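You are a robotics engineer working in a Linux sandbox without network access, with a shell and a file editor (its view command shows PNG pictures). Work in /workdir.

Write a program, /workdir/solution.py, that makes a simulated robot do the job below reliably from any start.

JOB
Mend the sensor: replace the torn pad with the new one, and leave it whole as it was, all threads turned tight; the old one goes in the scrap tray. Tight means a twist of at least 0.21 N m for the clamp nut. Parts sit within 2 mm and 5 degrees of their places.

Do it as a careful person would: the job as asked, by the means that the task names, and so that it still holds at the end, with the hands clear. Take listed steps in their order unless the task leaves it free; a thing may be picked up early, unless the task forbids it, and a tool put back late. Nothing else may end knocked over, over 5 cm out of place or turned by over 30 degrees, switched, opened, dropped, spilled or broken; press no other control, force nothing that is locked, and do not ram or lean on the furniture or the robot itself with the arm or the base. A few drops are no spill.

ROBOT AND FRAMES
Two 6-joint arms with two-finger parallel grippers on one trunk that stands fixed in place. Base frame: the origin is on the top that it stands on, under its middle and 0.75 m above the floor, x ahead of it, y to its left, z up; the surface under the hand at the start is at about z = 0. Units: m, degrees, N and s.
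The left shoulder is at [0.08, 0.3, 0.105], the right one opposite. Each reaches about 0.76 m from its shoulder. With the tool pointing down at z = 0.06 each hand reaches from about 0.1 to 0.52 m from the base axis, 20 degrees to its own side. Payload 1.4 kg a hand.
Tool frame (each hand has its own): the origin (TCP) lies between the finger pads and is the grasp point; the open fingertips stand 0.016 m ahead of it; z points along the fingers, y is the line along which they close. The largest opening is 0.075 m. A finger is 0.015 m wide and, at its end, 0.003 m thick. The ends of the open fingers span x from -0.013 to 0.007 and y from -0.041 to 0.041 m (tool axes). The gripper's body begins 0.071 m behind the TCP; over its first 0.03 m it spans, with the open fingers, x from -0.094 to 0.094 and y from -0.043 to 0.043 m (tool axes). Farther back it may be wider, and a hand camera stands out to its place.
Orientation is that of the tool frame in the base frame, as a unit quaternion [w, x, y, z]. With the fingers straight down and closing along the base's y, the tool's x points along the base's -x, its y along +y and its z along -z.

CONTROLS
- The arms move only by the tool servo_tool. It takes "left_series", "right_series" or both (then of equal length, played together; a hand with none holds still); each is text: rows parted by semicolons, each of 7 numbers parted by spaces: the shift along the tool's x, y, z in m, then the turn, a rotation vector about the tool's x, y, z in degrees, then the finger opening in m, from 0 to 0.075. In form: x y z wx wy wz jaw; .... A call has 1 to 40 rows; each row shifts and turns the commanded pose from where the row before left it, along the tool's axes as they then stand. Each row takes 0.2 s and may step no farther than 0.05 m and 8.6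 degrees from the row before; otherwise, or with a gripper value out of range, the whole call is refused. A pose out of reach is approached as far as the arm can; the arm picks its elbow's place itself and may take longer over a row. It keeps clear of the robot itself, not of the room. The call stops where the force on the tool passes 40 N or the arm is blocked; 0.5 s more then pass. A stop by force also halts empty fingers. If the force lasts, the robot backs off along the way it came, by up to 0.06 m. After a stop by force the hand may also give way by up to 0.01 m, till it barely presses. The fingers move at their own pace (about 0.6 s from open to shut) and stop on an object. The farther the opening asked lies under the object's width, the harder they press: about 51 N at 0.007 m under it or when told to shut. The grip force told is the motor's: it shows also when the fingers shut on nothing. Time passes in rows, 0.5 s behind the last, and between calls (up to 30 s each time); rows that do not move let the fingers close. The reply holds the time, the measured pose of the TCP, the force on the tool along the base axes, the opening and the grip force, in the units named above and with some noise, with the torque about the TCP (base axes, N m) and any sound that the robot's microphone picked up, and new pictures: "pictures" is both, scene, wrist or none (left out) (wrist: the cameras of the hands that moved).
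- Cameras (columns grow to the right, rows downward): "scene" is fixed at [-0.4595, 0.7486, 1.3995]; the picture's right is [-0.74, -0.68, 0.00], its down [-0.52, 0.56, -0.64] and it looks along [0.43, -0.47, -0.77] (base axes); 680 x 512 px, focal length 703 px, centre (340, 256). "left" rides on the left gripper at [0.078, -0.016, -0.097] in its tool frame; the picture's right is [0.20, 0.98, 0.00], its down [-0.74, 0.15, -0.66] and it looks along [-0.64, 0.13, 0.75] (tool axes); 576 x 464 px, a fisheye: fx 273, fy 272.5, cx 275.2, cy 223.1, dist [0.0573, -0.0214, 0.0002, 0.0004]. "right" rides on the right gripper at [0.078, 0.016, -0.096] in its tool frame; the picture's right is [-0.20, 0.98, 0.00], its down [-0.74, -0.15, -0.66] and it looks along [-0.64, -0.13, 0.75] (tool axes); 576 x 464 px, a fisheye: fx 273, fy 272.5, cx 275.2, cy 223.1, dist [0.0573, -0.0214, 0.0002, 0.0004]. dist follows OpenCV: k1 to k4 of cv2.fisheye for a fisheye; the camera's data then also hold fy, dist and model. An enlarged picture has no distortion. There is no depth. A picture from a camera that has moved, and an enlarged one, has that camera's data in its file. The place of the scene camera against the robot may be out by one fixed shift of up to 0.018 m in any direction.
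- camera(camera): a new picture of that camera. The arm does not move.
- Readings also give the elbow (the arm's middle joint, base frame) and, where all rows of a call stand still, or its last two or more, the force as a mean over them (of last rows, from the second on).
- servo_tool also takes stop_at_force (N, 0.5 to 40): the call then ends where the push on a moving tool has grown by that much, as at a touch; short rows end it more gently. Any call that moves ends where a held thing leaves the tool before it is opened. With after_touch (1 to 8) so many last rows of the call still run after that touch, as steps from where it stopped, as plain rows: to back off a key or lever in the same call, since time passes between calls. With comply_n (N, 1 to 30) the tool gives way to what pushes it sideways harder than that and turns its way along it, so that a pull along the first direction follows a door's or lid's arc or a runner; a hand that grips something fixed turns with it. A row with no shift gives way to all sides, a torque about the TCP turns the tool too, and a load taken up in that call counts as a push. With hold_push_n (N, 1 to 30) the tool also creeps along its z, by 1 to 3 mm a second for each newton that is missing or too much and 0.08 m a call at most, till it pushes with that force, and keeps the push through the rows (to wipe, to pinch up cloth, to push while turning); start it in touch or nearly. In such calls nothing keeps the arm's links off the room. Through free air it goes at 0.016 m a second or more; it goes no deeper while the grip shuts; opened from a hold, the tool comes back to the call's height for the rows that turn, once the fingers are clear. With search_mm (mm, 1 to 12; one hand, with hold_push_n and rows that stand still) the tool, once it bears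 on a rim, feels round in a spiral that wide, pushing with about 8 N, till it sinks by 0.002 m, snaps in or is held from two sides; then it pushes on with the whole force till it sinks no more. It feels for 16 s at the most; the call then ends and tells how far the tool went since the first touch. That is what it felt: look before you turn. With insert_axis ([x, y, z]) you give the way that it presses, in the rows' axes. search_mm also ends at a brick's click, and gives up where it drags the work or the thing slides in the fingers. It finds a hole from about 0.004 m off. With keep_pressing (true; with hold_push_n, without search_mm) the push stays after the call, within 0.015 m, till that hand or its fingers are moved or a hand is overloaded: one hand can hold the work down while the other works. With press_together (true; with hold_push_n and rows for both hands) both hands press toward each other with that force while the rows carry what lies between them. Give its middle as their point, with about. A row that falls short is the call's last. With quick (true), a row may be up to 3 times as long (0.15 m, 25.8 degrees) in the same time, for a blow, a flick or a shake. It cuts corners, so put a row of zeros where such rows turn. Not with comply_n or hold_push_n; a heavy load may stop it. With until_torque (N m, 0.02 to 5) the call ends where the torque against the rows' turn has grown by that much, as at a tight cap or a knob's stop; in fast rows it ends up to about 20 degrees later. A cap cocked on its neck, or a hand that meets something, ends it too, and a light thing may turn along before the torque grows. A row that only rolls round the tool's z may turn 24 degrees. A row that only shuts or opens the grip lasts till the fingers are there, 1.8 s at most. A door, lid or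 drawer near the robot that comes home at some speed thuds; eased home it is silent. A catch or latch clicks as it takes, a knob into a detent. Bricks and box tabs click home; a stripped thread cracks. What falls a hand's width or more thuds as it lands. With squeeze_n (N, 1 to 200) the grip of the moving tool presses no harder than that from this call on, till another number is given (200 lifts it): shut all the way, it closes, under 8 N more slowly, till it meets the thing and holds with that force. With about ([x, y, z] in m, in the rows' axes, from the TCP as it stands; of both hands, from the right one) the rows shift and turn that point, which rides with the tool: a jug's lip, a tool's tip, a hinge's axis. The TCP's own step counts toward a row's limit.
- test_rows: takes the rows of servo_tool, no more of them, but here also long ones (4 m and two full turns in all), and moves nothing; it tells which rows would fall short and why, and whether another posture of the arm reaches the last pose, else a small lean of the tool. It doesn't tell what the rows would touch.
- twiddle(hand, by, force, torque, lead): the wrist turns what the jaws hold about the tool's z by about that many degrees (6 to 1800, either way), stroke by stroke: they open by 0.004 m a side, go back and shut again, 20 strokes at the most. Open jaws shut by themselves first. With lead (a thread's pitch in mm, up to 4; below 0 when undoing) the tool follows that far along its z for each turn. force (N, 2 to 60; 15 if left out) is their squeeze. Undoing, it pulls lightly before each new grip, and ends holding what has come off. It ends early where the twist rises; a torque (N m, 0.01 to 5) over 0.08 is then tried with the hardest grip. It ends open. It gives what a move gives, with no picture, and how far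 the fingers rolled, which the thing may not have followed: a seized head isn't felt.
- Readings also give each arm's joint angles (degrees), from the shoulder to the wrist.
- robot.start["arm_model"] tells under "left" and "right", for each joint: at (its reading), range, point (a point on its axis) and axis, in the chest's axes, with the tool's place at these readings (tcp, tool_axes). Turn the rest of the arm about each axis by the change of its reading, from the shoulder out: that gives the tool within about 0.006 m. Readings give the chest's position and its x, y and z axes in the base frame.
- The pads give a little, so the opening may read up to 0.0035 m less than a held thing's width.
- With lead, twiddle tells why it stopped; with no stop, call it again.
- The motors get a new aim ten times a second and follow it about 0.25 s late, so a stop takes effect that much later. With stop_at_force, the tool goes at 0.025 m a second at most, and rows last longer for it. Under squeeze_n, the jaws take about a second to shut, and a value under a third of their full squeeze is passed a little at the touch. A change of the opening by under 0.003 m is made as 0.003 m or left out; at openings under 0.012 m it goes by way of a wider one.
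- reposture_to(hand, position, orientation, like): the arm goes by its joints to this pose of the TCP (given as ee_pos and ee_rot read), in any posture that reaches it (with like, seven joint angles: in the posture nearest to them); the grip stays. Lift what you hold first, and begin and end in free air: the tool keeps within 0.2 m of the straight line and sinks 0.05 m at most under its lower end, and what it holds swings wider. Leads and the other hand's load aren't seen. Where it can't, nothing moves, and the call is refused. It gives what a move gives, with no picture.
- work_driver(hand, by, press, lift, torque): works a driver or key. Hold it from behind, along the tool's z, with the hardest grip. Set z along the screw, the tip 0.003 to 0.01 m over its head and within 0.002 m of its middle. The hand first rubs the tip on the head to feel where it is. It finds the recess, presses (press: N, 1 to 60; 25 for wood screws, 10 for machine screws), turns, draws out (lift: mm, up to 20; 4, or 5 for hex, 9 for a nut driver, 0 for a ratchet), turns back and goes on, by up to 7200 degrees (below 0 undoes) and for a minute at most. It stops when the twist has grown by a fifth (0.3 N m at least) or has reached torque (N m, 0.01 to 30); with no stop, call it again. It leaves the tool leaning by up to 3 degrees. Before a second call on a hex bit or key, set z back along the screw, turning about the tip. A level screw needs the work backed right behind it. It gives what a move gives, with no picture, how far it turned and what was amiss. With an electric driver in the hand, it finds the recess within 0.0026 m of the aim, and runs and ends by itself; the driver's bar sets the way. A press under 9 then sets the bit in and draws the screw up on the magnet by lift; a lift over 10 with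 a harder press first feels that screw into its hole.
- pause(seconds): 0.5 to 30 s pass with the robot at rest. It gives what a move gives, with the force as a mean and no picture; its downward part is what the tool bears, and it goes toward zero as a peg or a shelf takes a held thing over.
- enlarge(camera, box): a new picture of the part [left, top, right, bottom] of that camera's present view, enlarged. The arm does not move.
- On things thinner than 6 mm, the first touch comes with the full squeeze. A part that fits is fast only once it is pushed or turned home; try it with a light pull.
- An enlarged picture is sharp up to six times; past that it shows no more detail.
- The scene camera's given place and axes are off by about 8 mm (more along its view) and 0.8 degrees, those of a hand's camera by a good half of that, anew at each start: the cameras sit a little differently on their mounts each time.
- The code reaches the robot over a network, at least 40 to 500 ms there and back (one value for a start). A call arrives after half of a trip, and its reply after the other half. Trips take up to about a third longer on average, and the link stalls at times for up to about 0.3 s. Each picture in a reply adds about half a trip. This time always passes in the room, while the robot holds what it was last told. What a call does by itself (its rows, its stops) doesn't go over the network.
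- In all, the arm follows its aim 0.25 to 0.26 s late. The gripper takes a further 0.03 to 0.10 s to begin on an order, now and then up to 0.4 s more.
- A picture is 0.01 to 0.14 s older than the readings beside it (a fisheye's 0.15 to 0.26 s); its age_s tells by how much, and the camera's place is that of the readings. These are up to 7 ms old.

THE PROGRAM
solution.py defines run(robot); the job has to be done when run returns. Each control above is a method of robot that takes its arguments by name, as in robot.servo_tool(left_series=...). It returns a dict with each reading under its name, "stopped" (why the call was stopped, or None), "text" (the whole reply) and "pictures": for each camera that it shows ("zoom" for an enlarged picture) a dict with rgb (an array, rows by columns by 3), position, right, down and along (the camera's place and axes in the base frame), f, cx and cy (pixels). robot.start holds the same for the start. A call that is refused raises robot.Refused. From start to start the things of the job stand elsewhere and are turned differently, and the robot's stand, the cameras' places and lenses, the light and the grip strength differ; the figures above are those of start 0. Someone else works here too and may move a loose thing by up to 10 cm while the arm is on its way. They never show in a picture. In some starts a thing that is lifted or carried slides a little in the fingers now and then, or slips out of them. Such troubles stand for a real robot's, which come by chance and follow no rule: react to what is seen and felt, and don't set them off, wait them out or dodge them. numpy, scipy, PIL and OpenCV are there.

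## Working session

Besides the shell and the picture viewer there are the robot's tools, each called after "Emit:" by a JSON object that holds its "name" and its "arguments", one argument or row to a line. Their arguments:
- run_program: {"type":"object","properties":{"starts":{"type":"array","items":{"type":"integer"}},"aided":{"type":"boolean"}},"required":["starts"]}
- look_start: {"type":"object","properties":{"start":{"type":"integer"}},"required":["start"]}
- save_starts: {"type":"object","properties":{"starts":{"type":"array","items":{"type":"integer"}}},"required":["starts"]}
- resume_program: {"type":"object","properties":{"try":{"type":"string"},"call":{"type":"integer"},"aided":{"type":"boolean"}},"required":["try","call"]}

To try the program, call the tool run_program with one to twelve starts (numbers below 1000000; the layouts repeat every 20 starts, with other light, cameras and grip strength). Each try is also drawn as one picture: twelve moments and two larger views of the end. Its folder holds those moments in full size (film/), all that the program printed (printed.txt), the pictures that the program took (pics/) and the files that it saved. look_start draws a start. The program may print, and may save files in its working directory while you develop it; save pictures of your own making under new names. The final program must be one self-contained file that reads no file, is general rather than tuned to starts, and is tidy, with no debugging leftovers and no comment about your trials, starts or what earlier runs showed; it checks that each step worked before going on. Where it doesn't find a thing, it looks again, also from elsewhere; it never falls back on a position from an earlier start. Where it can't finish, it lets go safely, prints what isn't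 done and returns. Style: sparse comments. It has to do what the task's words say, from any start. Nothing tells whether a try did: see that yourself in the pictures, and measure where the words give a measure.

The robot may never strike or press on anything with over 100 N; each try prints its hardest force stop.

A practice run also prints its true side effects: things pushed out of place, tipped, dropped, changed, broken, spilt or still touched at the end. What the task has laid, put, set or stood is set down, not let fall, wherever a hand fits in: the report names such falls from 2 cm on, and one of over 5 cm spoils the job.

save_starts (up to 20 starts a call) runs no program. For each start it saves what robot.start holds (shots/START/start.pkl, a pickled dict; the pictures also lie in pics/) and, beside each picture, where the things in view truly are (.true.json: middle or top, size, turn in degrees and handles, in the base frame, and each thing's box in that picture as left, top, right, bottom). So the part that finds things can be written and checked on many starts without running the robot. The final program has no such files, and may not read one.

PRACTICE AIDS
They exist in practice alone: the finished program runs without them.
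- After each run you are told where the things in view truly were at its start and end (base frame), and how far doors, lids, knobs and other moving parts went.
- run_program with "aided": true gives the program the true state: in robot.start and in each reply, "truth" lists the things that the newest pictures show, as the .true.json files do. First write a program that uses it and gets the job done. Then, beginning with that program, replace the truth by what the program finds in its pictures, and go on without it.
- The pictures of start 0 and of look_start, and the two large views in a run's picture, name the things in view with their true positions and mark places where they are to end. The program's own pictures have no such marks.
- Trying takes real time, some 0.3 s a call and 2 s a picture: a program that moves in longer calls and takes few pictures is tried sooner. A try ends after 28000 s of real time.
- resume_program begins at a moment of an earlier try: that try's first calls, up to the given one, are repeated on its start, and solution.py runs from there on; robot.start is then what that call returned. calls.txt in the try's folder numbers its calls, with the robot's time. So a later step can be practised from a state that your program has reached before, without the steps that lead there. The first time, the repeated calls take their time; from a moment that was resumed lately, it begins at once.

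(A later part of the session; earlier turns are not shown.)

```bash
cd /workdir; cat src/10_geometry.py src/20_vision.py
```

```text
"""Replace the torn gel pad of the touch sensor.

The hand cameras are matched against edge models of the parts; the same matches calibrate
the arms. Lengths are in metres, except the dimensions of prisms and outlines (mm).
"""
from collections import Counter, deque

import cv2
import numpy as np
from scipy.ndimage import gaussian_filter1d
from scipy.optimize import least_squares
from scipy.spatial import cKDTree
from scipy.spatial.transform import Rotation

MM = 1e-3
DEG = np.pi / 180


class Failed(Exception):
    """A step cannot be carried out."""


class Retry(Exception):
    """A step went wrong in a way that looking again can mend."""


# ---------------------------------------------------------------- poses

def pose(p=(0, 0, 0), R=None, yaw=0.0):
    T = np.eye(4)
    c, s = np.cos(yaw * DEG), np.sin(yaw * DEG)
    T[:3, :3] = [[c, -s, 0], [s, c, 0], [0, 0, 1]] if R is None else R
    T[:3, 3] = p
    return T


def inv(T):
    return pose(-T[:3, :3].T @ T[:3, 3], T[:3, :3].T)


def apply(T, P):
    return np.asarray(P) @ T[:3, :3].T + T[:3, 3]


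def twist(x):
    return pose(x[:3], cv2.Rodrigues(np.array(x[3:], float))[0])


def untwist(T):
    return np.r_[T[:3, 3], Rotation.from_matrix(T[:3, :3]).as_rotvec()]


def difference(A, B):
    """Shift and turn from B to A, in the outer frame's axes."""
    return np.r_[A[:3, 3] - B[:3, 3], untwist(A @ inv(B))[3:]]


def displaced(T, x):
    return pose(T[:3, 3] + x[:3], twist(x)[:3, :3] @ T[:3, :3])


def lifted(T, dz):
    return pose((0, 0, dz)) @ T


def yaw_of(T):
    return np.arctan2(T[1, 0], T[0, 0]) / DEG


def tilt_of(T):
    return np.arccos(min(abs(T[2, 2]), 1.0)) / DEG


def wrap(angle, period=360.0):
    return (angle + period / 2) % period - period / 2


def unit(v):
    return v / (np.linalg.norm(v, axis=-1, keepdims=True) + 1e-12)


DOWN = pose(R=np.diag([-1.0, 1.0, -1.0]))


def downward(p, yaw):
    """Tool pose with the fingers down and the camera on the side opposite to yaw."""
    return pose(p, yaw=yaw) @ DOWN


def heading(T):
    return yaw_of(T @ DOWN)


# ---------------------------------------------------------------- pictures and edge matching

ANY, BLUE, NOT_BLUE, DARK, LIGHT = range(5)


class Picture:
    def __init__(self, data):
        self.rgb = np.asarray(data['rgb'], np.float32)
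        self.size = np.array(self.rgb.shape[1::-1])
        self.f = np.array([data['f'], data.get('fy', data['f'])])
        self.c = np.array([data['cx'], data['cy']]) - 0.5
        self.poly = [*data['dist'][::-1], 1] if data.get('model') == 'fisheye' else None
        axes = np.array([data['right'], data['down'], data['along']]).T
        self.given = pose(data['position'], Rotation.from_matrix(axes).as_matrix())
        self.pose = self.given
        self.blocked = np.zeros(self.rgb.shape[:2], np.uint8)

    def project(self, P):
        if self.poly is None:
            return P[..., :2] / np.maximum(P[..., 2:], 1e-4) * self.f + self.c
        r = np.linalg.norm(P[..., :2], axis=-1, keepdims=True) + 1e-12
        a = np.arctan2(r, P[..., 2:])
        return P[..., :2] / r * a * np.polyval(self.poly, a * a) * self.f + self.c

    def sample(self, uv):
        grid = uv.astype(np.float32).reshape(uv.shape[0], -1, 2)
        out = cv2.remap(self.rgb, grid, None, cv2.INTER_LINEAR, borderMode=cv2.BORDER_REPLICATE)
        return out.reshape(*uv.shape[:-1], 3)

    def sees(self, P):
        uv = self.project(P)
        inside = ((uv > 3) & (uv < self.size - 4)).all(-1)
        inside &= P[..., 2] > 0.42 * np.linalg.norm(P, axis=-1)
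        ij = np.clip(uv, 0, self.size - 1).astype(int)
        return inside & (self.blocked[ij[..., 1], ij[..., 0]] == 0)

    def block(self, P, margin=3):
        """Mask the convex hull of points given in the camera's frame."""
        uv = np.clip(self.project(P[P[:, 2] > 0.005]), -5000, 5000)
        hull = cv2.convexHull(uv.round().astype(np.int32))
        cv2.fillConvexPoly(self.blocked, hull, 1)
        cv2.polylines(self.blocked, [hull], True, 1, 2 * margin)


class Prism:
    """Upright prism whose outline is a rounded rectangle."""

    def __init__(self, length, width, radius, bottom, top, at=(0, 0)):
        self.half = np.array([length, width]) * MM / 2
        self.radius, self.bottom, self.top = radius * MM, bottom * MM, top * MM
        self.at = np.array(at) * MM

    def outline(self, step):
        points, normals, core = [], [], self.half - self.radius
        for k, corner in enumerate([(1, 1), (-1, 1), (-1, -1), (1, -1)]):
            n = max(int(self.radius * np.pi / 2 / step), 0 if core.max() > 1e-6 else 4)
            a = (k + (np.arange(n) + 0.5) / max(n, 1)) * np.pi / 2
            arc = np.c_[np.cos(a), np.sin(a)]
            out = np.round([np.cos((k + 1) * np.pi / 2), np.sin((k + 1) * np.pi / 2)])
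            along = np.array([-out[1], out[0]]) * core
            n = int(2 * np.linalg.norm(along) / step)
            side = np.outer((np.arange(n) + 0.5) / max(n, 1) * 2 - 1, along)
            points += [core * corner + self.radius * arc, out * self.half + side]
            normals += [arc, np.tile(out, (n, 1))]
        return np.vstack(points) + self.at, np.vstack(normals)

    def distance(self, xy):
        q = abs(xy - self.at) - self.half + self.radius
        return np.linalg.norm(np.maximum(q, 0), axis=-1) + np.minimum(q.max(-1), 0) - self.radius

    def hides(self, P, eye, grow):
        d = eye - P
        t = (np.array([self.bottom, self.top]) - P[:, 2:]) / np.where(abs(d[:, 2:]) < 1e-9, 1e-9, d[:, 2:])
        t = np.clip(np.sort(t, 1), 0, 1)
        steps = t[:, :1] + (t[:, 1:] - t[:, :1]) * np.linspace(0, 1, 12)
        gap = self.distance(P[:, None, :2] + steps[..., None] * d[:, None, :2]).min(1)
        return (t[:, 1] > t[:, 0] + 1e-4) & (gap < grow)

    def corners(self):
        xy = self.outline(4 * MM)[0]
        return np.vstack([np.c_[xy, np.full(len(xy), z)] for z in (self.bottom, self.top)])


def disc(diameter, bottom, top, at=(0, 0)):
    return Prism(diameter, diameter, diameter / 2, bottom, top, at)


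class Rim:
    """Edge of a prism: its 'top', the 'far' or 'near' half of that, or the near 'foot'.

    kind tells how the inside of the outline differs from the outside.
    """

    def __init__(self, prism, part, kind, weight=1.0, step=2.0):
        self.prism, self.part, self.kind, self.weight = prism, part, kind, weight
        self.xy, self.out = prism.outline(step * MM)

    def samples(self, eye):
        near = ((eye[:2] - self.xy) * self.out).sum(1) > 0
        keep = {'top': near | True, 'far': ~near}.get(self.part, near)
        z = np.full(keep.sum(), self.prism.bottom if self.part == 'foot' else self.prism.top)
        out = np.c_[self.out[keep], 0 * z]
        return np.c_[self.xy[keep], z], np.cross([0, 0, 1], out), out


class Flank:
    """The two upright outlines of a cylinder."""

    def __init__(self, prism, kind, weight=1.0, step=1.5):
        self.prism, self.kind, self.weight = prism, kind, weight
        self.z = np.arange(prism.bottom + MM, prism.top - 0.5 * MM, step * MM)

    def samples(self, eye):
        toward = eye[:2] - self.prism.at
        c = min(self.prism.radius / (np.linalg.norm(toward) + 1e-9), 1.0)
        z = self.z if c < 0.7 else self.z[:0]
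        a = np.arctan2(toward[1], toward[0]) + np.repeat([-1, 1], len(z)) * np.arccos(c)
        out = np.c_[np.cos(a), np.sin(a), 0 * a]
        P = np.c_[self.prism.at + self.prism.radius * out[:, :2], np.tile(z, 2)]
        return P, np.tile([0.0, 0.0, 1.0], (len(P), 1)), out


class Line:
    """Polyline with a fixed outward direction."""
    prism = None

    def __init__(self, corners, out, kind, weight=1.0, step=1.0):
        corners = np.array(corners, float)
        s = np.r_[0, np.cumsum(np.linalg.norm(np.diff(corners, axis=0), axis=1))]
        t = np.arange(0, s[-1], step)
        P = np.array([np.interp(t, s, c) for c in corners.T]).T * MM
        self.data = (P[1:] + P[:-1]) / 2, unit(np.diff(P, axis=0)), np.tile(out, (len(P) - 1, 1))
        self.kind, self.weight = kind, weight

    def samples(self, eye):
        return self.data


class Model:
    def __init__(self, edges, solids=()):
        self.edges, self.solids = list(edges), list(solids)

    def __add__(self, other):
        return Model(self.edges + other.edges, self.solids + other.solids)

    def visible(self, picture, T):
        """Rows of point, tangent, outward direction, kind, weight and edge number."""
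        eye, rows = inv(T)[:3, 3], []
        for i, edge in enumerate(self.edges):
            P, tangent, out = edge.samples(eye)
            keep = np.ones(len(P), bool)
            for solid in self.solids:
                if solid is not edge.prism and len(P) and solid.top > P[:, 2].min() + 0.2 * MM:
                    keep &= ~solid.hides(P, eye, 0.4 * MM)
            rows.append(np.c_[P, tangent, out, np.tile([edge.kind, edge.weight, i], (len(P), 1))][keep])
        rows = np.vstack(rows)
        return rows[picture.sees(apply(T, rows[:, :3]))]


def edge_candidates(picture, rows, T, reach):
    """Offsets and strengths of the three best edges across each projected sample."""
    P = rows[:, :3]
    uv = picture.project(apply(T, P))
    t = unit(picture.project(apply(T, P + 1e-4 * rows[:, 3:6])) - uv)
    n = np.c_[t[:, 1], -t[:, 0]]
    outward = picture.project(apply(T, P + 1e-4 * rows[:, 6:9])) - uv
    n *= np.where((outward * n).sum(1, keepdims=True) < 0, -1, 1)
    s = np.arange(-reach - 4, reach + 4.01, 0.5)
    grid = s[:, None, None] * n[:, None, None] + np.arange(-2, 3)[:, None] * t[:, None, None]
    profile = picture.sample(uv[:, None, None] + grid).mean(2)
    slope = 2 * gaussian_filter1d(profile, 1.6, axis=1, order=1, mode='nearest')
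    light, blue = slope @ [0.3, 0.55, 0.15], (slope[..., 2] - slope[..., 0]) / 2
    size = np.hypot(light, blue)
    kind = rows[:, 9:10]
    r = np.select([kind == BLUE, kind == NOT_BLUE, kind == DARK, kind == LIGHT],
                  [np.minimum(size, -3 * blue), np.minimum(size, 3 * blue), light, -light], size)
    r = r / np.sqrt(gaussian_filter1d(profile.mean(-1), 3, axis=1) / 100 + 0.1)
    before, mid, after = r[:, 6:-8], r[:, 7:-7], r[:, 8:-6]
    peak = np.where((mid > before) & (mid >= after) & (mid > 1.5), mid, 0)
    best = np.arange(len(r))[:, None], np.argsort(-peak, 1)[:, :3]
    bend = np.minimum(before[best] - 2 * mid[best] + after[best], -1e-6)
    return uv, n, s[7:-7][best[1]] + 0.25 * (before - after)[best] / bend * (peak[best] > 0), peak[best]


class Match:
    """A model fitted to a picture. T is its pose in the camera's frame."""

    def __init__(self, picture, model, T, spread, reaches=(12, 6, 3, 2)):
        self.picture, self.model = picture, model
        self.T, self.quality, self.count = T, 0.0, 0
        self.rows, self.good = np.zeros((0, 12)), np.zeros(0, bool)
        prior = np.diag(np.array(spread, float) ** -2)
        for reach in reaches:
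            rows = model.visible(picture, self.T)
            if len(rows) < 12:
                self.quality = 0.0
                return
            uv, n, offset, strength = edge_candidates(picture, rows, self.T, reach)
            merit = strength / (strength.max(1, keepdims=True) + 1e-6) * np.minimum(strength / 6, 1)
            P, each = rows[:, :3], np.arange(len(rows))
            for scale in np.maximum(reach * np.array([1, 0.7, 0.5, 0.35, 0.25]), 0.6):
                at = picture.project(apply(self.T, P))
                shift = np.array([((picture.project(apply(self.T, P + d)) - at) * n).sum(1)
                                  for d in np.eye(3) * 1e-5]).T / 1e-5
                J = np.c_[shift, np.cross(P, shift)]
                miss = offset - ((at - uv) * n).sum(1, keepdims=True)
                likely = merit / (1 + (miss / scale) ** 2) ** 2
                pick = each, likely.argmax(1)
                w = likely[pick] * rows[:, 10] / (2 * scale) ** 2
                H = J.T @ (J * w[:, None]) + prior
                pull = J.T @ (w * miss[pick]) - prior @ untwist(inv(T) @ self.T)
                self.T = self.T @ twist(np.linalg.solve(H, pull))
            self.rows, self.information = rows, H
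            self.good = (abs(miss[pick]) < max(1.2, reach / 3)) & (strength[pick] > 0)
            self.quality = np.average(self.good, weights=rows[:, 10])
            self.count = int(self.good.sum())

    @property
    def pose(self):
        return self.picture.pose @ self.T


def spread(across, up, tilt, turn):
    return [across * MM, across * MM, up * MM, tilt * DEG, tilt * DEG, turn * DEG]
```

```bash
cd /workdir; cat src/30_models.py src/35_search.py
```

```text
# ---------------------------------------------------------------- shapes (mm)

STUD_X, THREAD_TURNS, THREAD_PITCH = 46.0, 6.0, 1.0
POCKET_FLOOR, BODY_TOP, FRAME_TOP, THREAD_TOP, STUD_TOP = 43.0, 47.5, 55.5, 61.5, 64.5
FRAME_HEIGHT, NUT_BOSS, NUT_HEIGHT, PAD_HEIGHT, TRAY_FLOOR = 8.0, 4.6, 15.0, 18.0, 4.0
DOTS, DOT_PITCH, DOT_RADIUS = np.array([9, 7]), np.array([4.0, 3.688]), 0.6
TIP = 16.0

PLATE = Prism(159.7, 109.7, 2, 0, 14)
BODY = Prism(119.9, 47.9, 1.5, 16.6, 46.7)


def frame_model(z=0.0, weight=1.0, holes=True):
    slab = Prism(119.9, 53.9, 3, z, z + FRAME_HEIGHT - 0.5)
    edges = [Rim(slab, 'far', BLUE, weight), Rim(slab, 'foot', BLUE, weight)]
    edges.append(Rim(Prism(119.4, 53.4, 3, z, z + FRAME_HEIGHT - 0.2), 'near', BLUE, weight / 2))
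    edges.append(Rim(Prism(41.6, 31.4, 0, z, z + FRAME_HEIGHT), 'near', NOT_BLUE, weight))
    if holes:
        edges += [Rim(disc(7.4, z, z + FRAME_HEIGHT, (x, 0)), 'top', ANY, step=1) for x in (-STUD_X, STUD_X)]
    return Model(edges, [slab])


def nut_model(z=0.0, x=0.0):
    knob, hole = (disc(d, z + NUT_BOSS, z + NUT_HEIGHT, (x, 0)) for d in (27.35, 6.3))
    return Model([Rim(knob, 'top', ANY, step=1.5), Rim(hole, 'top', ANY, step=1), Rim(knob, 'foot', ANY, 0.4, 1.5)], [knob])


def stud_model(z, x):
    shank = disc(6, z, STUD_TOP - 1.5, (x, 0))
    return Model([Flank(shank, ANY, step=1), Rim(disc(4, z, STUD_TOP, (x, 0)), 'top', ANY, step=0.7)], [shank])


def base_model(bare):
    edges = [Rim(PLATE, 'far', DARK, step=3), Rim(Prism(157, 107.3, 2, 0, 15.2), 'near', LIGHT, 0.5, 3)]
    edges += [Rim(disc(6.3, 15, 16.4, (x, y)), 'top', ANY, step=1) for x in (-68, 68) for y in (-42, 42)]
    edges.append(Rim(BODY, 'foot', DARK, 0.5))
    if bare:
        edges.append(Rim(BODY, 'far', DARK))
    return Model(edges, [BODY])


# A finger's outline as the hand camera sees it: x, distance from its gripping face, z.
FINGER_FRONT = [(7, 2.6, 14.8), (7, 3.3, 13), (7, 3.9, 10.2), (7, 4.5, 7.2), (7, 5.3, 2.2), (7, 6.35, -3),
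                (7, 7.25, -8), (7, 8.2, -12.8), (7, 9.95, -17.2), (7, 13.1, -25.2), (7, 16.2, -32.5)]
FINGER_BACK = [(5.9, 0.2, 15.6), (4.3, 0.2, 16), (-3.1, 0.2, 16), (-6.3, 0.2, 14), (-8.6, 0.2, 11.1),
               (-13.5, 0.15, 5.4), (-18.3, 0.3, 0), (-23.1, 0.6, -5.4), (-27.8, 0.95, -10.9)]
FINGER_HULL = FINGER_FRONT + FINGER_BACK + [(7, 0, 16), (7, 24, -50), (7, 24, -72), (7, 0, -72), (-40, 0, -25),
                                            (-55, 0, -43), (-75, 0, -66), (-75, 24, -72)]
GRIPPER_HULL = [(x, y, z) for x in (-94, 8) for y in (-60, 60) for z in (-60, -140)]
WRIST_HULL = [(x, y, z) for x, z in ((-94, -71), (-135, -120), (100, -75)) for y in (-43, 0, 43)]


def on_finger(points, side, width):
    return np.array(points, float) * [1, side, 1] + [0, side * width / MM / 2, 0]


def finger_model(width):
    return Model(Line(on_finger(outline, side, width), (0, side * out, 0), DARK)
                 for side in (-1, 1) for outline, out in ((FINGER_FRONT, 1), (FINGER_BACK, -1)))


# ---------------------------------------------------------------- finding the parts

CELL = 1.5 * MM


class Plan:
    """A picture laid out on a level plane, as if seen from straight above."""

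    def __init__(self, picture, height):
        self.height = height
        self.xy = picture.pose[:2, 3] + np.moveaxis(np.mgrid[-200:200, -200:200], 0, -1) * CELL
        P = apply(inv(picture.pose), np.dstack([self.xy, np.full(self.xy.shape[:2], height)]))
        self.rgb, self.seen = picture.sample(picture.project(P)), picture.sees(P)
        self.rgb *= 128 / np.median(self.rgb[self.seen], 0) if self.seen.any() else 1

    def tint(self, channel, against):
        return (self.rgb[..., channel] - self.rgb[..., against]) / (self.rgb.sum(-1) + 30)

    def blue(self):
        return (self.tint(2, 0) - 0.1) / 0.15

    def red(self):
        return (self.tint(0, 1) - 0.1) / 0.15

    def dark(self):
        return (65 - self.rgb.mean(-1)) / 25

    def edges(self):
        shade = cv2.GaussianBlur(np.log(self.rgb.mean(-1) + 20), (0, 0), 0.6)
        return np.hypot(*np.gradient(shade)) / 0.06

    @staticmethod
    def stamp(yaw, size):
        """Coordinates, in a turned thing's own frame, of the cells around it."""
        n = int(size / CELL)
        return np.moveaxis(np.mgrid[-n:n + 1, -n:n + 1], 0, -1) * CELL @ pose(yaw=yaw)[:2, :2]

    def peaks(self, feature, template, yaws, hidden=0.0):
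        """Scores and poses of the best places for a template that tells where the feature is and is not."""
        feature = np.where(self.seen, np.clip(feature, 0, 1), hidden).astype(np.float32)
        scores = []
        for yaw in yaws:
            on, off = template(self.stamp(yaw, 0.105))
            scores.append(cv2.filter2D(feature, -1, on / on.sum() - off / off.sum(), borderType=cv2.BORDER_CONSTANT))
        best, turn = np.max(scores, 0), np.argmax(scores, 0)
        return [(best[i, j], pose((*self.xy[i, j], self.height), yaw=yaws[turn[i, j]]))
                for i, j in np.argwhere((best == cv2.dilate(best, np.ones((21, 21)))) & (best > 0.3))]

    def bare(self):
        """Cells that show nothing but the table."""
        coloured = np.maximum(abs(self.tint(2, 0)), abs(self.tint(0, 1))) > 0.05
        busy = (coloured | (self.edges() > 1) | (self.rgb.mean(-1) < 65)).astype(np.float32)
        return self.seen & (cv2.blur(busy, (3, 3)) < 0.3)


def on_plane(picture, uv, height):
    """Where pixels of an enlarged picture lie on a level plane."""
    rays = np.c_[(uv - picture.c) / picture.f, np.ones(len(uv))] @ picture.pose[:3, :3].T
    eye = picture.pose[:3, 3]
    return eye[:2] + rays[:, :2] * (height - eye[2]) / np.minimum(rays[:, 2:], -0.2)


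def dark_dots(picture, radius):
    """Centres of the spots that are darker than all of a ring around them."""
    shade = cv2.GaussianBlur(np.log(picture.rgb.mean(-1) + 15), (0, 0), max(radius * 0.5, 0.7))
    ring = np.zeros((41, 41), np.uint8)
    cv2.circle(ring, (20, 20), int(np.clip(2.2 * radius + 0.5, 3, 20)), 1)
    pit = cv2.filter2D(shade, -1, ring / ring.sum()) - shade
    found = (pit == cv2.dilate(pit, np.ones((2 * int(1.5 * radius) + 3,) * 2))) & (picture.blocked == 0)
    found &= cv2.erode(shade, ring) - shade > np.maximum(0.45 * pit, 0.05)
    v, u = np.array(np.nonzero(found[1:-1, 1:-1])) + 1
    du, dv = ((a - b) / (2 * (a + b - 2 * pit[v, u]) - 1e-9)
              for a, b in ((pit[v, u - 1], pit[v, u + 1]), (pit[v - 1, u], pit[v + 1, u])))
    return np.c_[u + du, v + dv]


def lattices(xy):
    """Groups of points on a square grid, each as {(column, row): index}."""
    tree, taken = cKDTree(xy), set()
    for seed in range(len(xy)):
        steps = xy[tree.query(xy[seed], 5)[1][1:]] - xy[seed]
        across = steps[np.argmax(np.linalg.det([[steps[0], s] for s in unit(steps)]))]
        basis = np.array([steps[0], across])
        if seed in taken or not 0.5 < np.linalg.det(basis) / np.prod(DOT_PITCH * MM) < 1.8:
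            continue
        if abs(np.prod(unit(basis), 0).sum()) > 0.45:
            continue
        grid, queue = {(0, 0): seed}, [((0, 0), basis)]
        for at, basis in queue:
            for axis, way in ((0, 1), (0, -1), (1, 1), (1, -1)):
                cell = (at[0] + way * (axis == 0), at[1] + way * (axis == 1))
                miss, i = tree.query(xy[grid[at]] + way * basis[axis])
                if cell not in grid and miss < 0.8 * MM and i not in grid.values():
                    grid[cell], local = i, basis.copy()
                    local[axis] = (basis[axis] + way * (xy[i] - xy[grid[at]])) / 2
                    queue.append((cell, local))
        if len(grid) >= 24:
            taken.update(grid.values())
            counts = [Counter(cell[axis] for cell in grid) for axis in (0, 1)]
            yield {cell: i for cell, i in grid.items() if min(counts[0][cell[0]], counts[1][cell[1]]) > 2}


def fit_dots(picture, ij, uv):
    """The pose of a pad from the pixels of its dots. A grip may have squeezed it along either side."""
    P = np.c_[(ij - (DOTS - 1) / 2) * DOT_PITCH, np.zeros(len(ij))] * MM
    _, turns, shifts, _ = cv2.solvePnPGeneric(P, (uv - picture.c) / picture.f, np.eye(3), None, flags=cv2.SOLVEPNP_IPPE)
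    T = max((twist(np.r_[t.ravel(), r.ravel()]) for r, t in zip(turns, shifts)), key=lambda T: (picture.pose @ T)[2, 2])

    def misfit(x):
        scale = np.minimum([1 - x[6], 1 + x[6], 1], 1)
        return np.r_[(picture.project(apply(T @ twist(x[:6]), P * scale)) - uv).ravel(), 10 * x[6]]
    x = least_squares(misfit, np.zeros(7), loss='cauchy', f_scale=0.5, x_scale=[MM] * 3 + [DEG] * 3 + [0.01]).x
    return T @ twist(x[:6]) @ pose((0, 0, -PAD_HEIGHT * MM))


def pads_in(picture, height, near=None):
    """Poses, in the camera's frame, of the pads whose dots show.

    A grid that is partly hidden counts only if near, an expected pose, tells which part it is.
    """
    depth = (height - picture.pose[2, 3]) / min(picture.pose[2, 2], -0.5)
    uv = dark_dots(picture, DOT_RADIUS * MM * picture.f[0] / depth)
    found = []
    for grid in lattices(on_plane(picture, uv, height)) if len(uv) >= 24 else ():
        cells, options = np.array(list(grid)), []
        for ij in (cells, cells[:, ::-1] * [1, -1]):
            spare = DOTS - 1 - np.ptp(ij, axis=0)
            if spare.min() >= 0 and (near is not None or not spare.any()):
                T = fit_dots(picture, ij - ij.min(0), uv[list(grid.values())])
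                options += [T @ pose((*-DOT_PITCH * MM * hidden, 0)) for hidden in np.ndindex(*spare + 1)]
        if options:
            found.append(min(options, key=lambda T: 0 if near is None else np.linalg.norm((T - near)[:3, 3])))
    return found
```

```bash
cd /workdir; cat src/40_hand.py src/50_things.py
```

```text
# ---------------------------------------------------------------- one arm

JOINTS = [0, 1, 3, 4, 5, 6]
OPEN, TRAVEL = 0.075, 0.118
SLACK = np.repeat([1.5 * MM, 1.2 * DEG], 3)


class Hand:
    """Moves one arm in the frame of the table, correcting its readings by what its camera saw."""

    def __init__(self, robot, name):
        self.robot, self.name = robot, name
        start, model = robot.start, robot.start['arm_model'][name]
        chest = pose(start['chest position'], np.array(start['chest axes']).T)
        self.zero = np.radians(model['at'])[JOINTS]
        self.limits = np.radians(model['range'])[JOINTS]
        self.points = apply(chest, model['point'])[JOINTS]
        self.axes = unit(np.array(model['axis'])[JOINTS] @ chest[:3, :3].T)
        self.tool = chest @ pose(model['tcp'], Rotation.from_matrix(np.array(model['tool_axes']).T).as_matrix())
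        self.base = self.points[0, :2]
        self.errors, self.offset, self.sightings = np.zeros(10), np.zeros(6), []
        self.note(start)
        self.command, self.jaw, self.held = self.read, OPEN, None
        self.drag = {way: deque([2.5], 3) for way in (-1, 1)}
        self.roll_drag = deque([0.1], 9)
        self.home = self.facing((self.base[0] + 0.16, self.base[1] * 1.45, 0.16))
        self.lens = Picture(start['pictures'][name])
        self.given_mount = self.mount = inv(self.read) @ self.lens.given

    def note(self, reply):
        q = reply[self.name + '_ee_rot']
        self.read = pose(reply[self.name + '_ee_pos'], Rotation.from_quat([*q[1:], q[0]]).as_matrix())
        self.width = reply[self.name + '_width']
        self.force = np.array(reply[self.name + '_contact_force'])
        self.torque = np.array(reply[self.name + '_torque'])
        return reply

    def chain(self, joints):
        """The tool's pose and the Jacobian at the TCP."""
        T, axes, points = np.eye(4), [], []
        for axis, point, turn in zip(self.axes, self.points, joints - self.zero):
            axes.append(T[:3, :3] @ axis)
            points.append(apply(T, point))
            R = cv2.Rodrigues(axis * turn)[0]
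            T = T @ pose(point - R @ point, R)
        T = T @ self.tool
        return T, np.c_[np.cross(axes, T[:3, 3] - np.array(points)), axes].T

    def azimuth(self, T):
        return np.arctan2(*(T[:2, 3] - self.base)[::-1]) / DEG

    def facing(self, p, roll=0.0):
        """Fingers down at a point, with the wrist turned from its middle by roll."""
        return downward(p, self.azimuth(pose(p)) + roll)

    def solve(self, T):
        joints = self.zero.copy()
        joints[0] = self.azimuth(T) * DEG * np.sign(self.axes[0, 2])
        joints[5] = wrap(heading(T) - self.azimuth(T)) * DEG * np.sign(self.axes[5, 2])
        for _ in range(30):
            now, J = self.chain(joints)
            miss = difference(T, now)
            if abs(miss).max() < 1e-6:
                return joints
            step = np.linalg.solve(J.T @ J + 1e-6 * np.eye(6), J.T @ miss)
            joints = joints + step / max(1.0, abs(step).max() / 0.4)
        return None

    def modelled(self, joints, errors):
        return pose(errors[6:9], yaw=errors[9] / DEG) @ self.chain(joints + errors[:6])[0]

    def corrected(self, joints):
        return displaced(self.modelled(joints, self.errors), self.offset)

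    @property
    def pose(self):
        return self.corrected(self.solve(self.read))

    @property
    def aim(self):
        return self.corrected(self.solve(self.command))

    def joints_for(self, T):
        joints = self.solve(inv(pose(self.errors[6:9], yaw=self.errors[9] / DEG)) @ displaced(T, -self.offset))
        return None if joints is None else joints - self.errors[:6]

    def margin(self, T):
        """Degrees left to the nearest joint limit."""
        joints = self.joints_for(T)
        if joints is None:
            return -90.0
        return min((joints - self.limits[:, 0]).min(), (self.limits[:, 1] - joints).min()) / DEG

    def leaned(self, T, angle):
        """T with the fingers swung away from the arm's base."""
        axis = apply(pose(yaw=self.azimuth(T)), [0, -1, 0])
        return displaced(T, np.r_[0, 0, 0, axis * angle * DEG])

    def command_for(self, T):
        """The command that brings the tool to T, leaning outward where the wrist cannot bend enough."""
        for _ in range(25):
            joints = self.joints_for(T)
            excess = 10.0 if joints is None else (joints[3] - self.limits[3, 1]) / DEG + 2
            if excess <= 0:
                break
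            T = self.leaned(T, excess * 0.4 + 0.05)
        if self.margin(T) < 1.2:
            raise Failed('a place is out of the %s arm\'s reach' % self.name)
        return self.chain(joints)[0]

    def learn(self, picture, T, place):
        """Refit the joints' errors to a thing at a known place, seen at T; the rest becomes an offset."""
        seen = place @ inv(T) @ inv(self.mount)
        others = [item for item in self.sightings if abs(item[0] - picture.joints).max() > 6 * DEG]
        self.sightings = others[-11:] + [(picture.joints, seen)]
        sigma = np.repeat([1 * MM, 0.35 * DEG], 3)
        prior = np.r_[[2.5 * DEG] * 6, 15 * MM, 15 * MM, 2 * MM, 3 * DEG]

        def misfit(errors):
            return np.concatenate([difference(tool, self.modelled(joints, errors)) / sigma
                                   for joints, tool in self.sightings] + [errors / prior])
        self.errors = least_squares(misfit, self.errors, x_scale=prior, max_nfev=4).x
        self.offset = difference(seen, self.modelled(picture.joints, self.errors))
        picture.pose = seen @ self.mount

    def send(self, commands, **options):
        """Play commanded poses as rows."""
        rows, last = [], self.command
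        for T in commands:
            x, first = untwist(inv(last) @ T), last
            n = int(max(np.linalg.norm(x[:3]) / 0.045, np.linalg.norm(x[3:]) / DEG / (24 if options.get('quick') else 8.4))) + 1
            for k in range(1, n + 1):
                row = untwist(inv(last) @ first @ twist(x * k / n))
                rows.append(' '.join('%.6f' % v for v in (*row[:3], *row[3:] / DEG, self.jaw)))
                last = first @ twist(x * k / n)
        for first in range(0, len(rows), 40):
            reply = self.note(self.robot.servo_tool(**{self.name + '_series': ';'.join(rows[first:first + 40])}, **options))
            self.command = self.read if reply['stopped'] else last
            if self.held and not self.gripping:
                part, self.held = self.held, None
                part.pose, part.doubted = self.pose @ part.hold, True
                raise Retry('the %s slipped out of the fingers' % part.name)
            if reply['stopped']:
                raise Retry('the %s arm was stopped: %s' % (self.name, reply['stopped']))

    @property
    def gripping(self):
        return self.width > self.jaw + 0.6 * MM

    def line(self, start, goal, step):
        """Poses along a line that bends round the arm's base; the wrist turns the way that its joint allows."""
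        first, last = (pose(yaw=-self.azimuth(T)) @ pose(R=T[:3, :3]) for T in (start, goal))
        roll = heading(last) - heading(first)
        lean = untwist(inv(pose(yaw=roll) @ first) @ last)[3:]
        foot = np.r_[self.base, 0]
        a, b = start[:3, 3] - foot, goal[:3, 3] - foot
        nearest = min(0.2, np.hypot(*a[:2]), np.hypot(*b[:2]))
        n = int(max(np.linalg.norm(b - a) / step, np.hypot(roll, np.linalg.norm(lean) / DEG) / 7.5)) + 1
        path = []
        for k in np.arange(1, n + 1) / n:
            p = a + (b - a) * k
            p[:2] *= max(nearest / np.hypot(*p[:2]), 1.0)
            path.append(pose(foot + p, yaw=self.azimuth(pose(foot + p)) + roll * k) @ first @ twist(np.r_[0, 0, 0, lean * k]))
        return path

    def follow(self, path, **options):
        self.send([self.command_for(T) for T in path], **options)

    def move(self, goal, step=0.03, rest=2, raised=lambda T: T):
        """Move through free air. What the arm then lacks, beyond its slack, is booked to the command."""
        shift = difference(goal, self.aim)[:3]
        self.follow([raised(T) for T in self.line(self.aim, goal, step)] + [goal] * rest)
        lag = untwist(inv(self.command) @ self.read)
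        self.command = self.command @ twist(lag - np.clip(lag, -SLACK, SLACK))
        if abs(shift[2]) > max(0.008, 2 * np.hypot(*shift[:2])):
            self.drag[np.sign(shift[2])].append(-np.sign(shift[2]) * self.force[2])

    def travel(self, goal, floor=lambda T: TRAVEL):
        """Straight up, across no lower than floor tells for each pose, and straight down."""
        def raised(T):
            return lifted(T, max(floor(T) - T[2, 3], 0))
        if np.linalg.norm(difference(goal, self.aim) * [1, 1, 0, 0.05, 0.05, 0.05]) > 0.02:
            if floor(self.aim) > self.aim[2, 3] + 3 * MM:
                self.move(raised(self.aim), 0.008, 1)
            self.move(raised(goal), 0.02 if self.held else 0.03, 2, raised)
            if goal[2, 3] >= floor(goal):
                return
        self.move(goal, 0.008)

    def withdraw(self):
        if np.linalg.norm((self.aim - self.home)[:3, 3]) > 0.04:
            self.travel(self.home)

    def nudge(self, x):
        """Shift and turn the command by x, given in the table's axes."""
        goal = displaced(self.aim, x)
        self.follow(self.line(self.aim, goal, 0.003) + [goal])

    def settle(self, T, within=0.5 * MM, tries=6):
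        """Close in on T against the joints' friction."""
        for _ in range(tries):
            x = difference(T, self.pose)
            if np.linalg.norm(x[:3]) < within and np.linalg.norm(x[3:]) < 0.3 * DEG + within * 8:
                break
            if np.linalg.norm(difference(self.aim, self.pose)[:3]) > 6 * MM:
                raise Retry('the %s hand met something' % self.name)
            self.nudge(x * 0.9)

    def feel(self, way, limit, step=2 * MM):
        """Go up (1) or down (-1) until something holds the hand back; tells whether it did."""
        start, behind = self.pose[2, 3], 0.0
        while way * (self.pose[2, 3] - start) < limit:
            z = self.pose[2, 3]
            self.nudge([0, 0, way * step, 0, 0, 0])
            behind = max(behind + step - way * (self.pose[2, 3] - z), 0.0)
            if behind > 8 * MM or behind > 1.2 * MM and -way * self.force[2] > np.median(self.drag[way]) + 4:
                return True
        return False

    def seek(self):
        """Press down and feel round in a spiral for a hole."""
        self.send([self.command] * 2, hold_push_n=5, search_mm=5, insert_axis=(-self.pose[2, :3]).tolist())
        self.command = self.read

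    def wiggle(self, radius, turn):
        """Rub a circle around the present aim, turning to and fro."""
        aim, phase = self.aim, np.arange(14) * np.pi / 4
        path = [displaced(aim, np.r_[radius * np.cos(a), radius * np.sin(a), 0, 0, 0, turn * DEG * np.sin(0.6 * a)]) for a in phase]
        self.follow(path + [aim, aim])

    def relax(self):
        """Take the sideways strain off what the hand holds."""
        self.nudge(difference(self.pose, self.aim) * [0.7, 0.7, 0.4, 0.5, 0.5, 0.5])

    def viewpoint(self, point, height=0.16):
        """A tool pose from which the camera has a free view of a point."""
        azimuth, distance = self.azimuth(pose(point)), np.linalg.norm(point[:2] - self.base)
        radius = np.clip(distance - 0.02, 0.17, 0.35)
        lean = np.arctan2(distance - radius + 0.08, height + 0.1 - point[2]) / DEG - 27
        return self.leaned(self.facing(apply(pose((*self.base, 0), yaw=azimuth), [radius, 0, height])), max(lean, 0))

    def grip(self, jaw):
        self.jaw = jaw
        self.send([self.command])

    def look(self, point=None, radius=None):
        """A picture from the hand's camera, enlarged to the surroundings of a point if one is given."""
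        if point is None:
            data = self.robot.camera(camera=self.name)['pictures'][self.name]
        else:
            P = apply(inv(self.pose @ self.mount), point)
            half = np.clip(self.lens.f[0] * radius / np.linalg.norm(P), 50, 180)
            middle = np.clip(self.lens.project(P), half, self.lens.size - half)
            box = [int(v) for v in (*(middle - half), *(middle + half))]
            data = self.robot.enlarge(camera=self.name, box=box)['pictures']['zoom']
        return self.prepare(data)

    def prepare(self, data):
        picture = Picture(data)
        picture.joints = self.solve(picture.given @ inv(self.given_mount))
        picture.pose = self.corrected(picture.joints) @ self.mount
        for hull in (on_finger(FINGER_HULL, -1, self.width), on_finger(FINGER_HULL, 1, self.width), GRIPPER_HULL):
            picture.block(apply(inv(self.mount), np.array(hull) * MM))
        return picture

    def find_fingers(self):
        """Tell from the fingers' outlines how the camera sits on the hand."""
        picture = self.look(apply(self.pose, [0, 0, 0.005]), 0.06)
        picture.blocked[:] = 0
        model, guess = finger_model(self.width), inv(self.given_mount)
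        starts = [guess @ pose(np.array([x, y, z]) * MM)
                  for x, z in ((0, 0), (4, 4), (-4, -4), (4, -4), (-4, 4)) for y in (-4, 0, 4)]
        rough = max((Match(picture, model, T, spread(5, 5, 0.05, 0.05), (14, 7, 3)) for T in starts), key=lambda m: m.quality)
        match = Match(picture, model, rough.T, spread(3, 3, 0.3, 0.3), (4, 2, 2))
        if match.quality < 0.7:
            return False
        self.mount = inv(match.T)
        return True


# ---------------------------------------------------------------- the things

class Thing:
    """Found roughly by a template on a plan view, then exactly by its edges. Its origin is at its foot.

    levels are the heights at which it may stand, rough is how far off the template may be (mm).
    """
    levels, yaws, rough, view, enough = (0,), range(0, 180, 6), 22, 0.075, (0.62, 35)
    pose, seated, doubted = None, False, False

    def __init__(self, name, shape):
        self.name, self.shape = name, shape

    def middle(self, T):
        return apply(T, [0, 0, self.shape.top * 0.7])

    def candidates(self, picture):
        found, kept = [], []
        for level in self.levels:
            plan = Plan(picture, level * MM + self.shape.top)
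            found += plan.peaks(self.feature(plan), self.template, self.yaws)
        for _, T in sorted(found, key=lambda item: -item[0]):
            ray = unit(T[:3, 3] - picture.pose[:3, 3])
            if all(np.linalg.norm(ray - other) > 0.04 for _, other in kept):
                kept.append((lifted(T, -self.shape.top), ray))
        return [T for T, _ in kept[:4]]

    def measure(self, picture, guess, doubt):
        """The pose in the camera's frame, or None. doubt tells how far off the guess may be (mm)."""
        T, model = inv(picture.pose) @ guess, self.model()
        pixels = doubt * MM * picture.f[0] / np.linalg.norm(T[:3, 3])
        reaches = [reach for reach in (24, 12) if reach < 1.5 * pixels] + [6, 3, 2]
        prior = spread(doubt, doubt, doubt / 3, doubt / 2)
        best = Match(picture, model, T, prior, reaches)
        for a in range(45, 360, 90):
            if best.quality < 0.85 or doubt > 10:
                start = T @ pose(apply(pose(yaw=a), [0.6 * doubt * MM, 0, 0]))
                best = max(best, Match(picture, model, start, prior, reaches), key=lambda m: m.count)
        return best.T if best.quality > self.enough[0] and best.count > self.enough[1] else None


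class Tray(Thing):
    view = 0.13

    def __init__(self):
        super().__init__('scrap tray', Prism(140, 110, 8, 0, 25))

    def feature(self, plan):
        return plan.red()

    def template(self, xy):
        gap = self.shape.distance(xy) / MM
        return gap < -2, (gap > 4) & (gap < 15)

    def measure(self, picture, guess, doubt):
        plan = Plan(picture, self.shape.top * 0.6)
        score, T = max(plan.peaks(plan.red(), self.template, self.yaws, 0.4), key=lambda item: item[0], default=(0, None))
        return inv(picture.pose) @ lifted(T, -plan.height) if score > 0.45 else None


class Part(Thing):
    """A thing that is handled. grips maps the hand's turn on it to its width there.

    tip is the fingertips' height over its foot, squeeze how far under its width the jaws are sent,
    entry how far it sinks once it meets its seat (all mm). turns are the ways round that it fits.
    """
    levels, turns, leans = (0, 15, 50), (0, 180), (0, -8, 8, -15, 15, -22, 22)

    def __init__(self, name, shape, seat, seated=True):
        super().__init__(name, shape)
        self.seat, self.seated, self.hold = pose(np.array(seat) * MM), seated, None

    def grasp(self, turn, lean):
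        height = (self.tip + 6 * abs(np.sin(lean * DEG))) * MM
        return pose((0, 0, height), yaw=turn) @ twist([0, 0, 0, 0, lean * DEG, 0]) @ DOWN @ pose((0, 0, -TIP * MM))

    def is_in(self, T):
        """Whether a held part, at a pose in the sensor's frame, has passed the rim of its seat."""
        return self.sits(T)

    def sits(self, T, slack=1.0):
        """Whether a pose in the sensor's frame is that of the part in its seat."""
        miss = (T - self.seat)[:3, 3] / MM
        return max(np.hypot(*miss[:2]) / 3, abs(miss[2]) / 2.3, tilt_of(T) / 3, abs(wrap(yaw_of(T), 180)) / 5) < slack


class Frame(Part):
    grips, tip, squeeze, entry = {0: 54, 180: 54}, 2.0, 4.0, STUD_TOP - BODY_TOP

    def __init__(self):
        super().__init__('clamp frame', Prism(120, 54, 3, 0, FRAME_HEIGHT), (0, 0, BODY_TOP))

    def model(self):
        return frame_model()

    def feature(self, plan):
        return plan.blue()

    def template(self, xy):
        gap, window = self.shape.distance(xy) / MM, Prism(42, 32, 0, 0, 0).distance(xy) / MM
        return (gap < -1) & (window > 1), (gap > 4) & (gap < 12) | (window < -3)


class Nut(Part):
    """engaged counts its turns on the stud."""
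    grips, tip, squeeze, entry = dict.fromkeys(range(0, 360, 30), 27.5), 4.0, 3.5, STUD_TOP - THREAD_TOP
    turns, leans, yaws, rough, view = range(0, 360, 30), (0,), (0,), 12, 0.06

    def __init__(self, side):
        super().__init__('clamp nut', disc(28, 0, NUT_HEIGHT), (side * STUD_X, 0, FRAME_TOP))
        self.tight = False

    @property
    def engaged(self):
        return (THREAD_TOP - self.seat[2, 3] / MM) / THREAD_PITCH

    @engaged.setter
    def engaged(self, turns):
        self.seat[2, 3] = (THREAD_TOP - turns * THREAD_PITCH) * MM

    def is_in(self, T):
        return self.sits(T) and T[2, 3] < (THREAD_TOP + 1.4) * MM

    def sits(self, T, slack=1.0):
        miss = (T - self.seat)[:3, 3] / MM
        return max(np.hypot(*miss[:2]), abs(miss[2]) * 0.8) < 2.5 * slack

    def model(self):
        return nut_model()

    def feature(self, plan):
        return plan.edges() * 1.6

    def template(self, xy):
        r = np.linalg.norm(xy, axis=-1) / MM
        return (abs(r - 13.8) < 0.9) + 2.0 * (abs(r - 3.1) < 0.9), abs(r - 8.5) < 2.5


class Pad(Part):
    grips, tip, squeeze, entry = {0: 30, 90: 40, 180: 30, 270: 40}, 9.0, 3.2, BODY_TOP - POCKET_FLOOR
    rough, view = 50, 0.038

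    def __init__(self, torn):
        super().__init__('torn pad' if torn else 'new pad', Prism(50, 40, 0, 0, PAD_HEIGHT), (0, 0, POCKET_FLOOR), torn)
        self.torn = torn

    def candidates(self, picture):
        """Places that tile the view: the dots show only in an enlarged picture."""
        ahead = pose((*picture.pose[:2, 3], 0), yaw=np.arctan2(picture.pose[1, 2], picture.pose[0, 2]) / DEG)
        return [ahead @ pose((x, y, 0.008)) for x in (0.11, 0.0) for y in (0, -0.12, 0.12)]

    def measure(self, picture, guess, doubt):
        near = inv(picture.pose) @ guess
        for T in pads_in(picture, guess[2, 3] + PAD_HEIGHT * MM, near if doubt < 5 else None):
            place = picture.pose @ T
            if self.is_torn(picture, T) == self.torn and tilt_of(place) < 40 and abs(place[2, 3] - guess[2, 3]) < 0.06:
                return T if T[:3, 0] @ near[:3, 0] > 0 else T @ pose(yaw=180)
        return None

    @staticmethod
    def is_torn(picture, T):
        """A tear shows as dark and light between the dots."""
        ij = np.moveaxis(np.mgrid[-3.5:4:0.5, -2.5:3], 0, -1)
        P = np.dstack([ij * DOT_PITCH, np.full(ij.shape[:2], PAD_HEIGHT)]) * MM
        shade = np.log(picture.sample(picture.project(apply(T, P))).mean(-1) + 10)
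        return (abs(shade - np.median(shade, 1, keepdims=True))[:, 1:-1] > 0.3).sum() > 4


class Sensor(Thing):
    view, enough = 0.09, (0.47, 80)

    def __init__(self, frame, nuts):
        super().__init__('sensor', Prism(120, 54, 3, 0, FRAME_TOP))
        self.frame, self.nuts = frame, nuts

    def model(self):
        model = base_model(bare=not self.frame.seated) + Model([], [Prism(40, 30, 3, BODY_TOP, POCKET_FLOOR + PAD_HEIGHT)])
        if self.frame.seated:
            model += frame_model(BODY_TOP, 0.4, holes=False)
        for nut in self.nuts:
            x = nut.seat[0, 3] / MM
            if not nut.seated:
                model += stud_model(FRAME_TOP if self.frame.seated else BODY_TOP, x)
            elif abs(nut.engaged - THREAD_TURNS) < 0.01:
                model += nut_model(FRAME_TOP, x)
            else:
                model += Model([], [disc(29, FRAME_TOP, THREAD_TOP + NUT_HEIGHT, (x, 0))])
        return model

    def feature(self, plan):
        return plan.blue() if self.frame.seated else plan.dark()

    def template(self, xy):
        if self.frame.seated:
            return self.frame.template(xy)
        gap = self.shape.distance(xy) / MM
        return (gap < -3) & (abs(xy[..., 0]) > 0.027), (gap > 10) & (gap < 22)
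```

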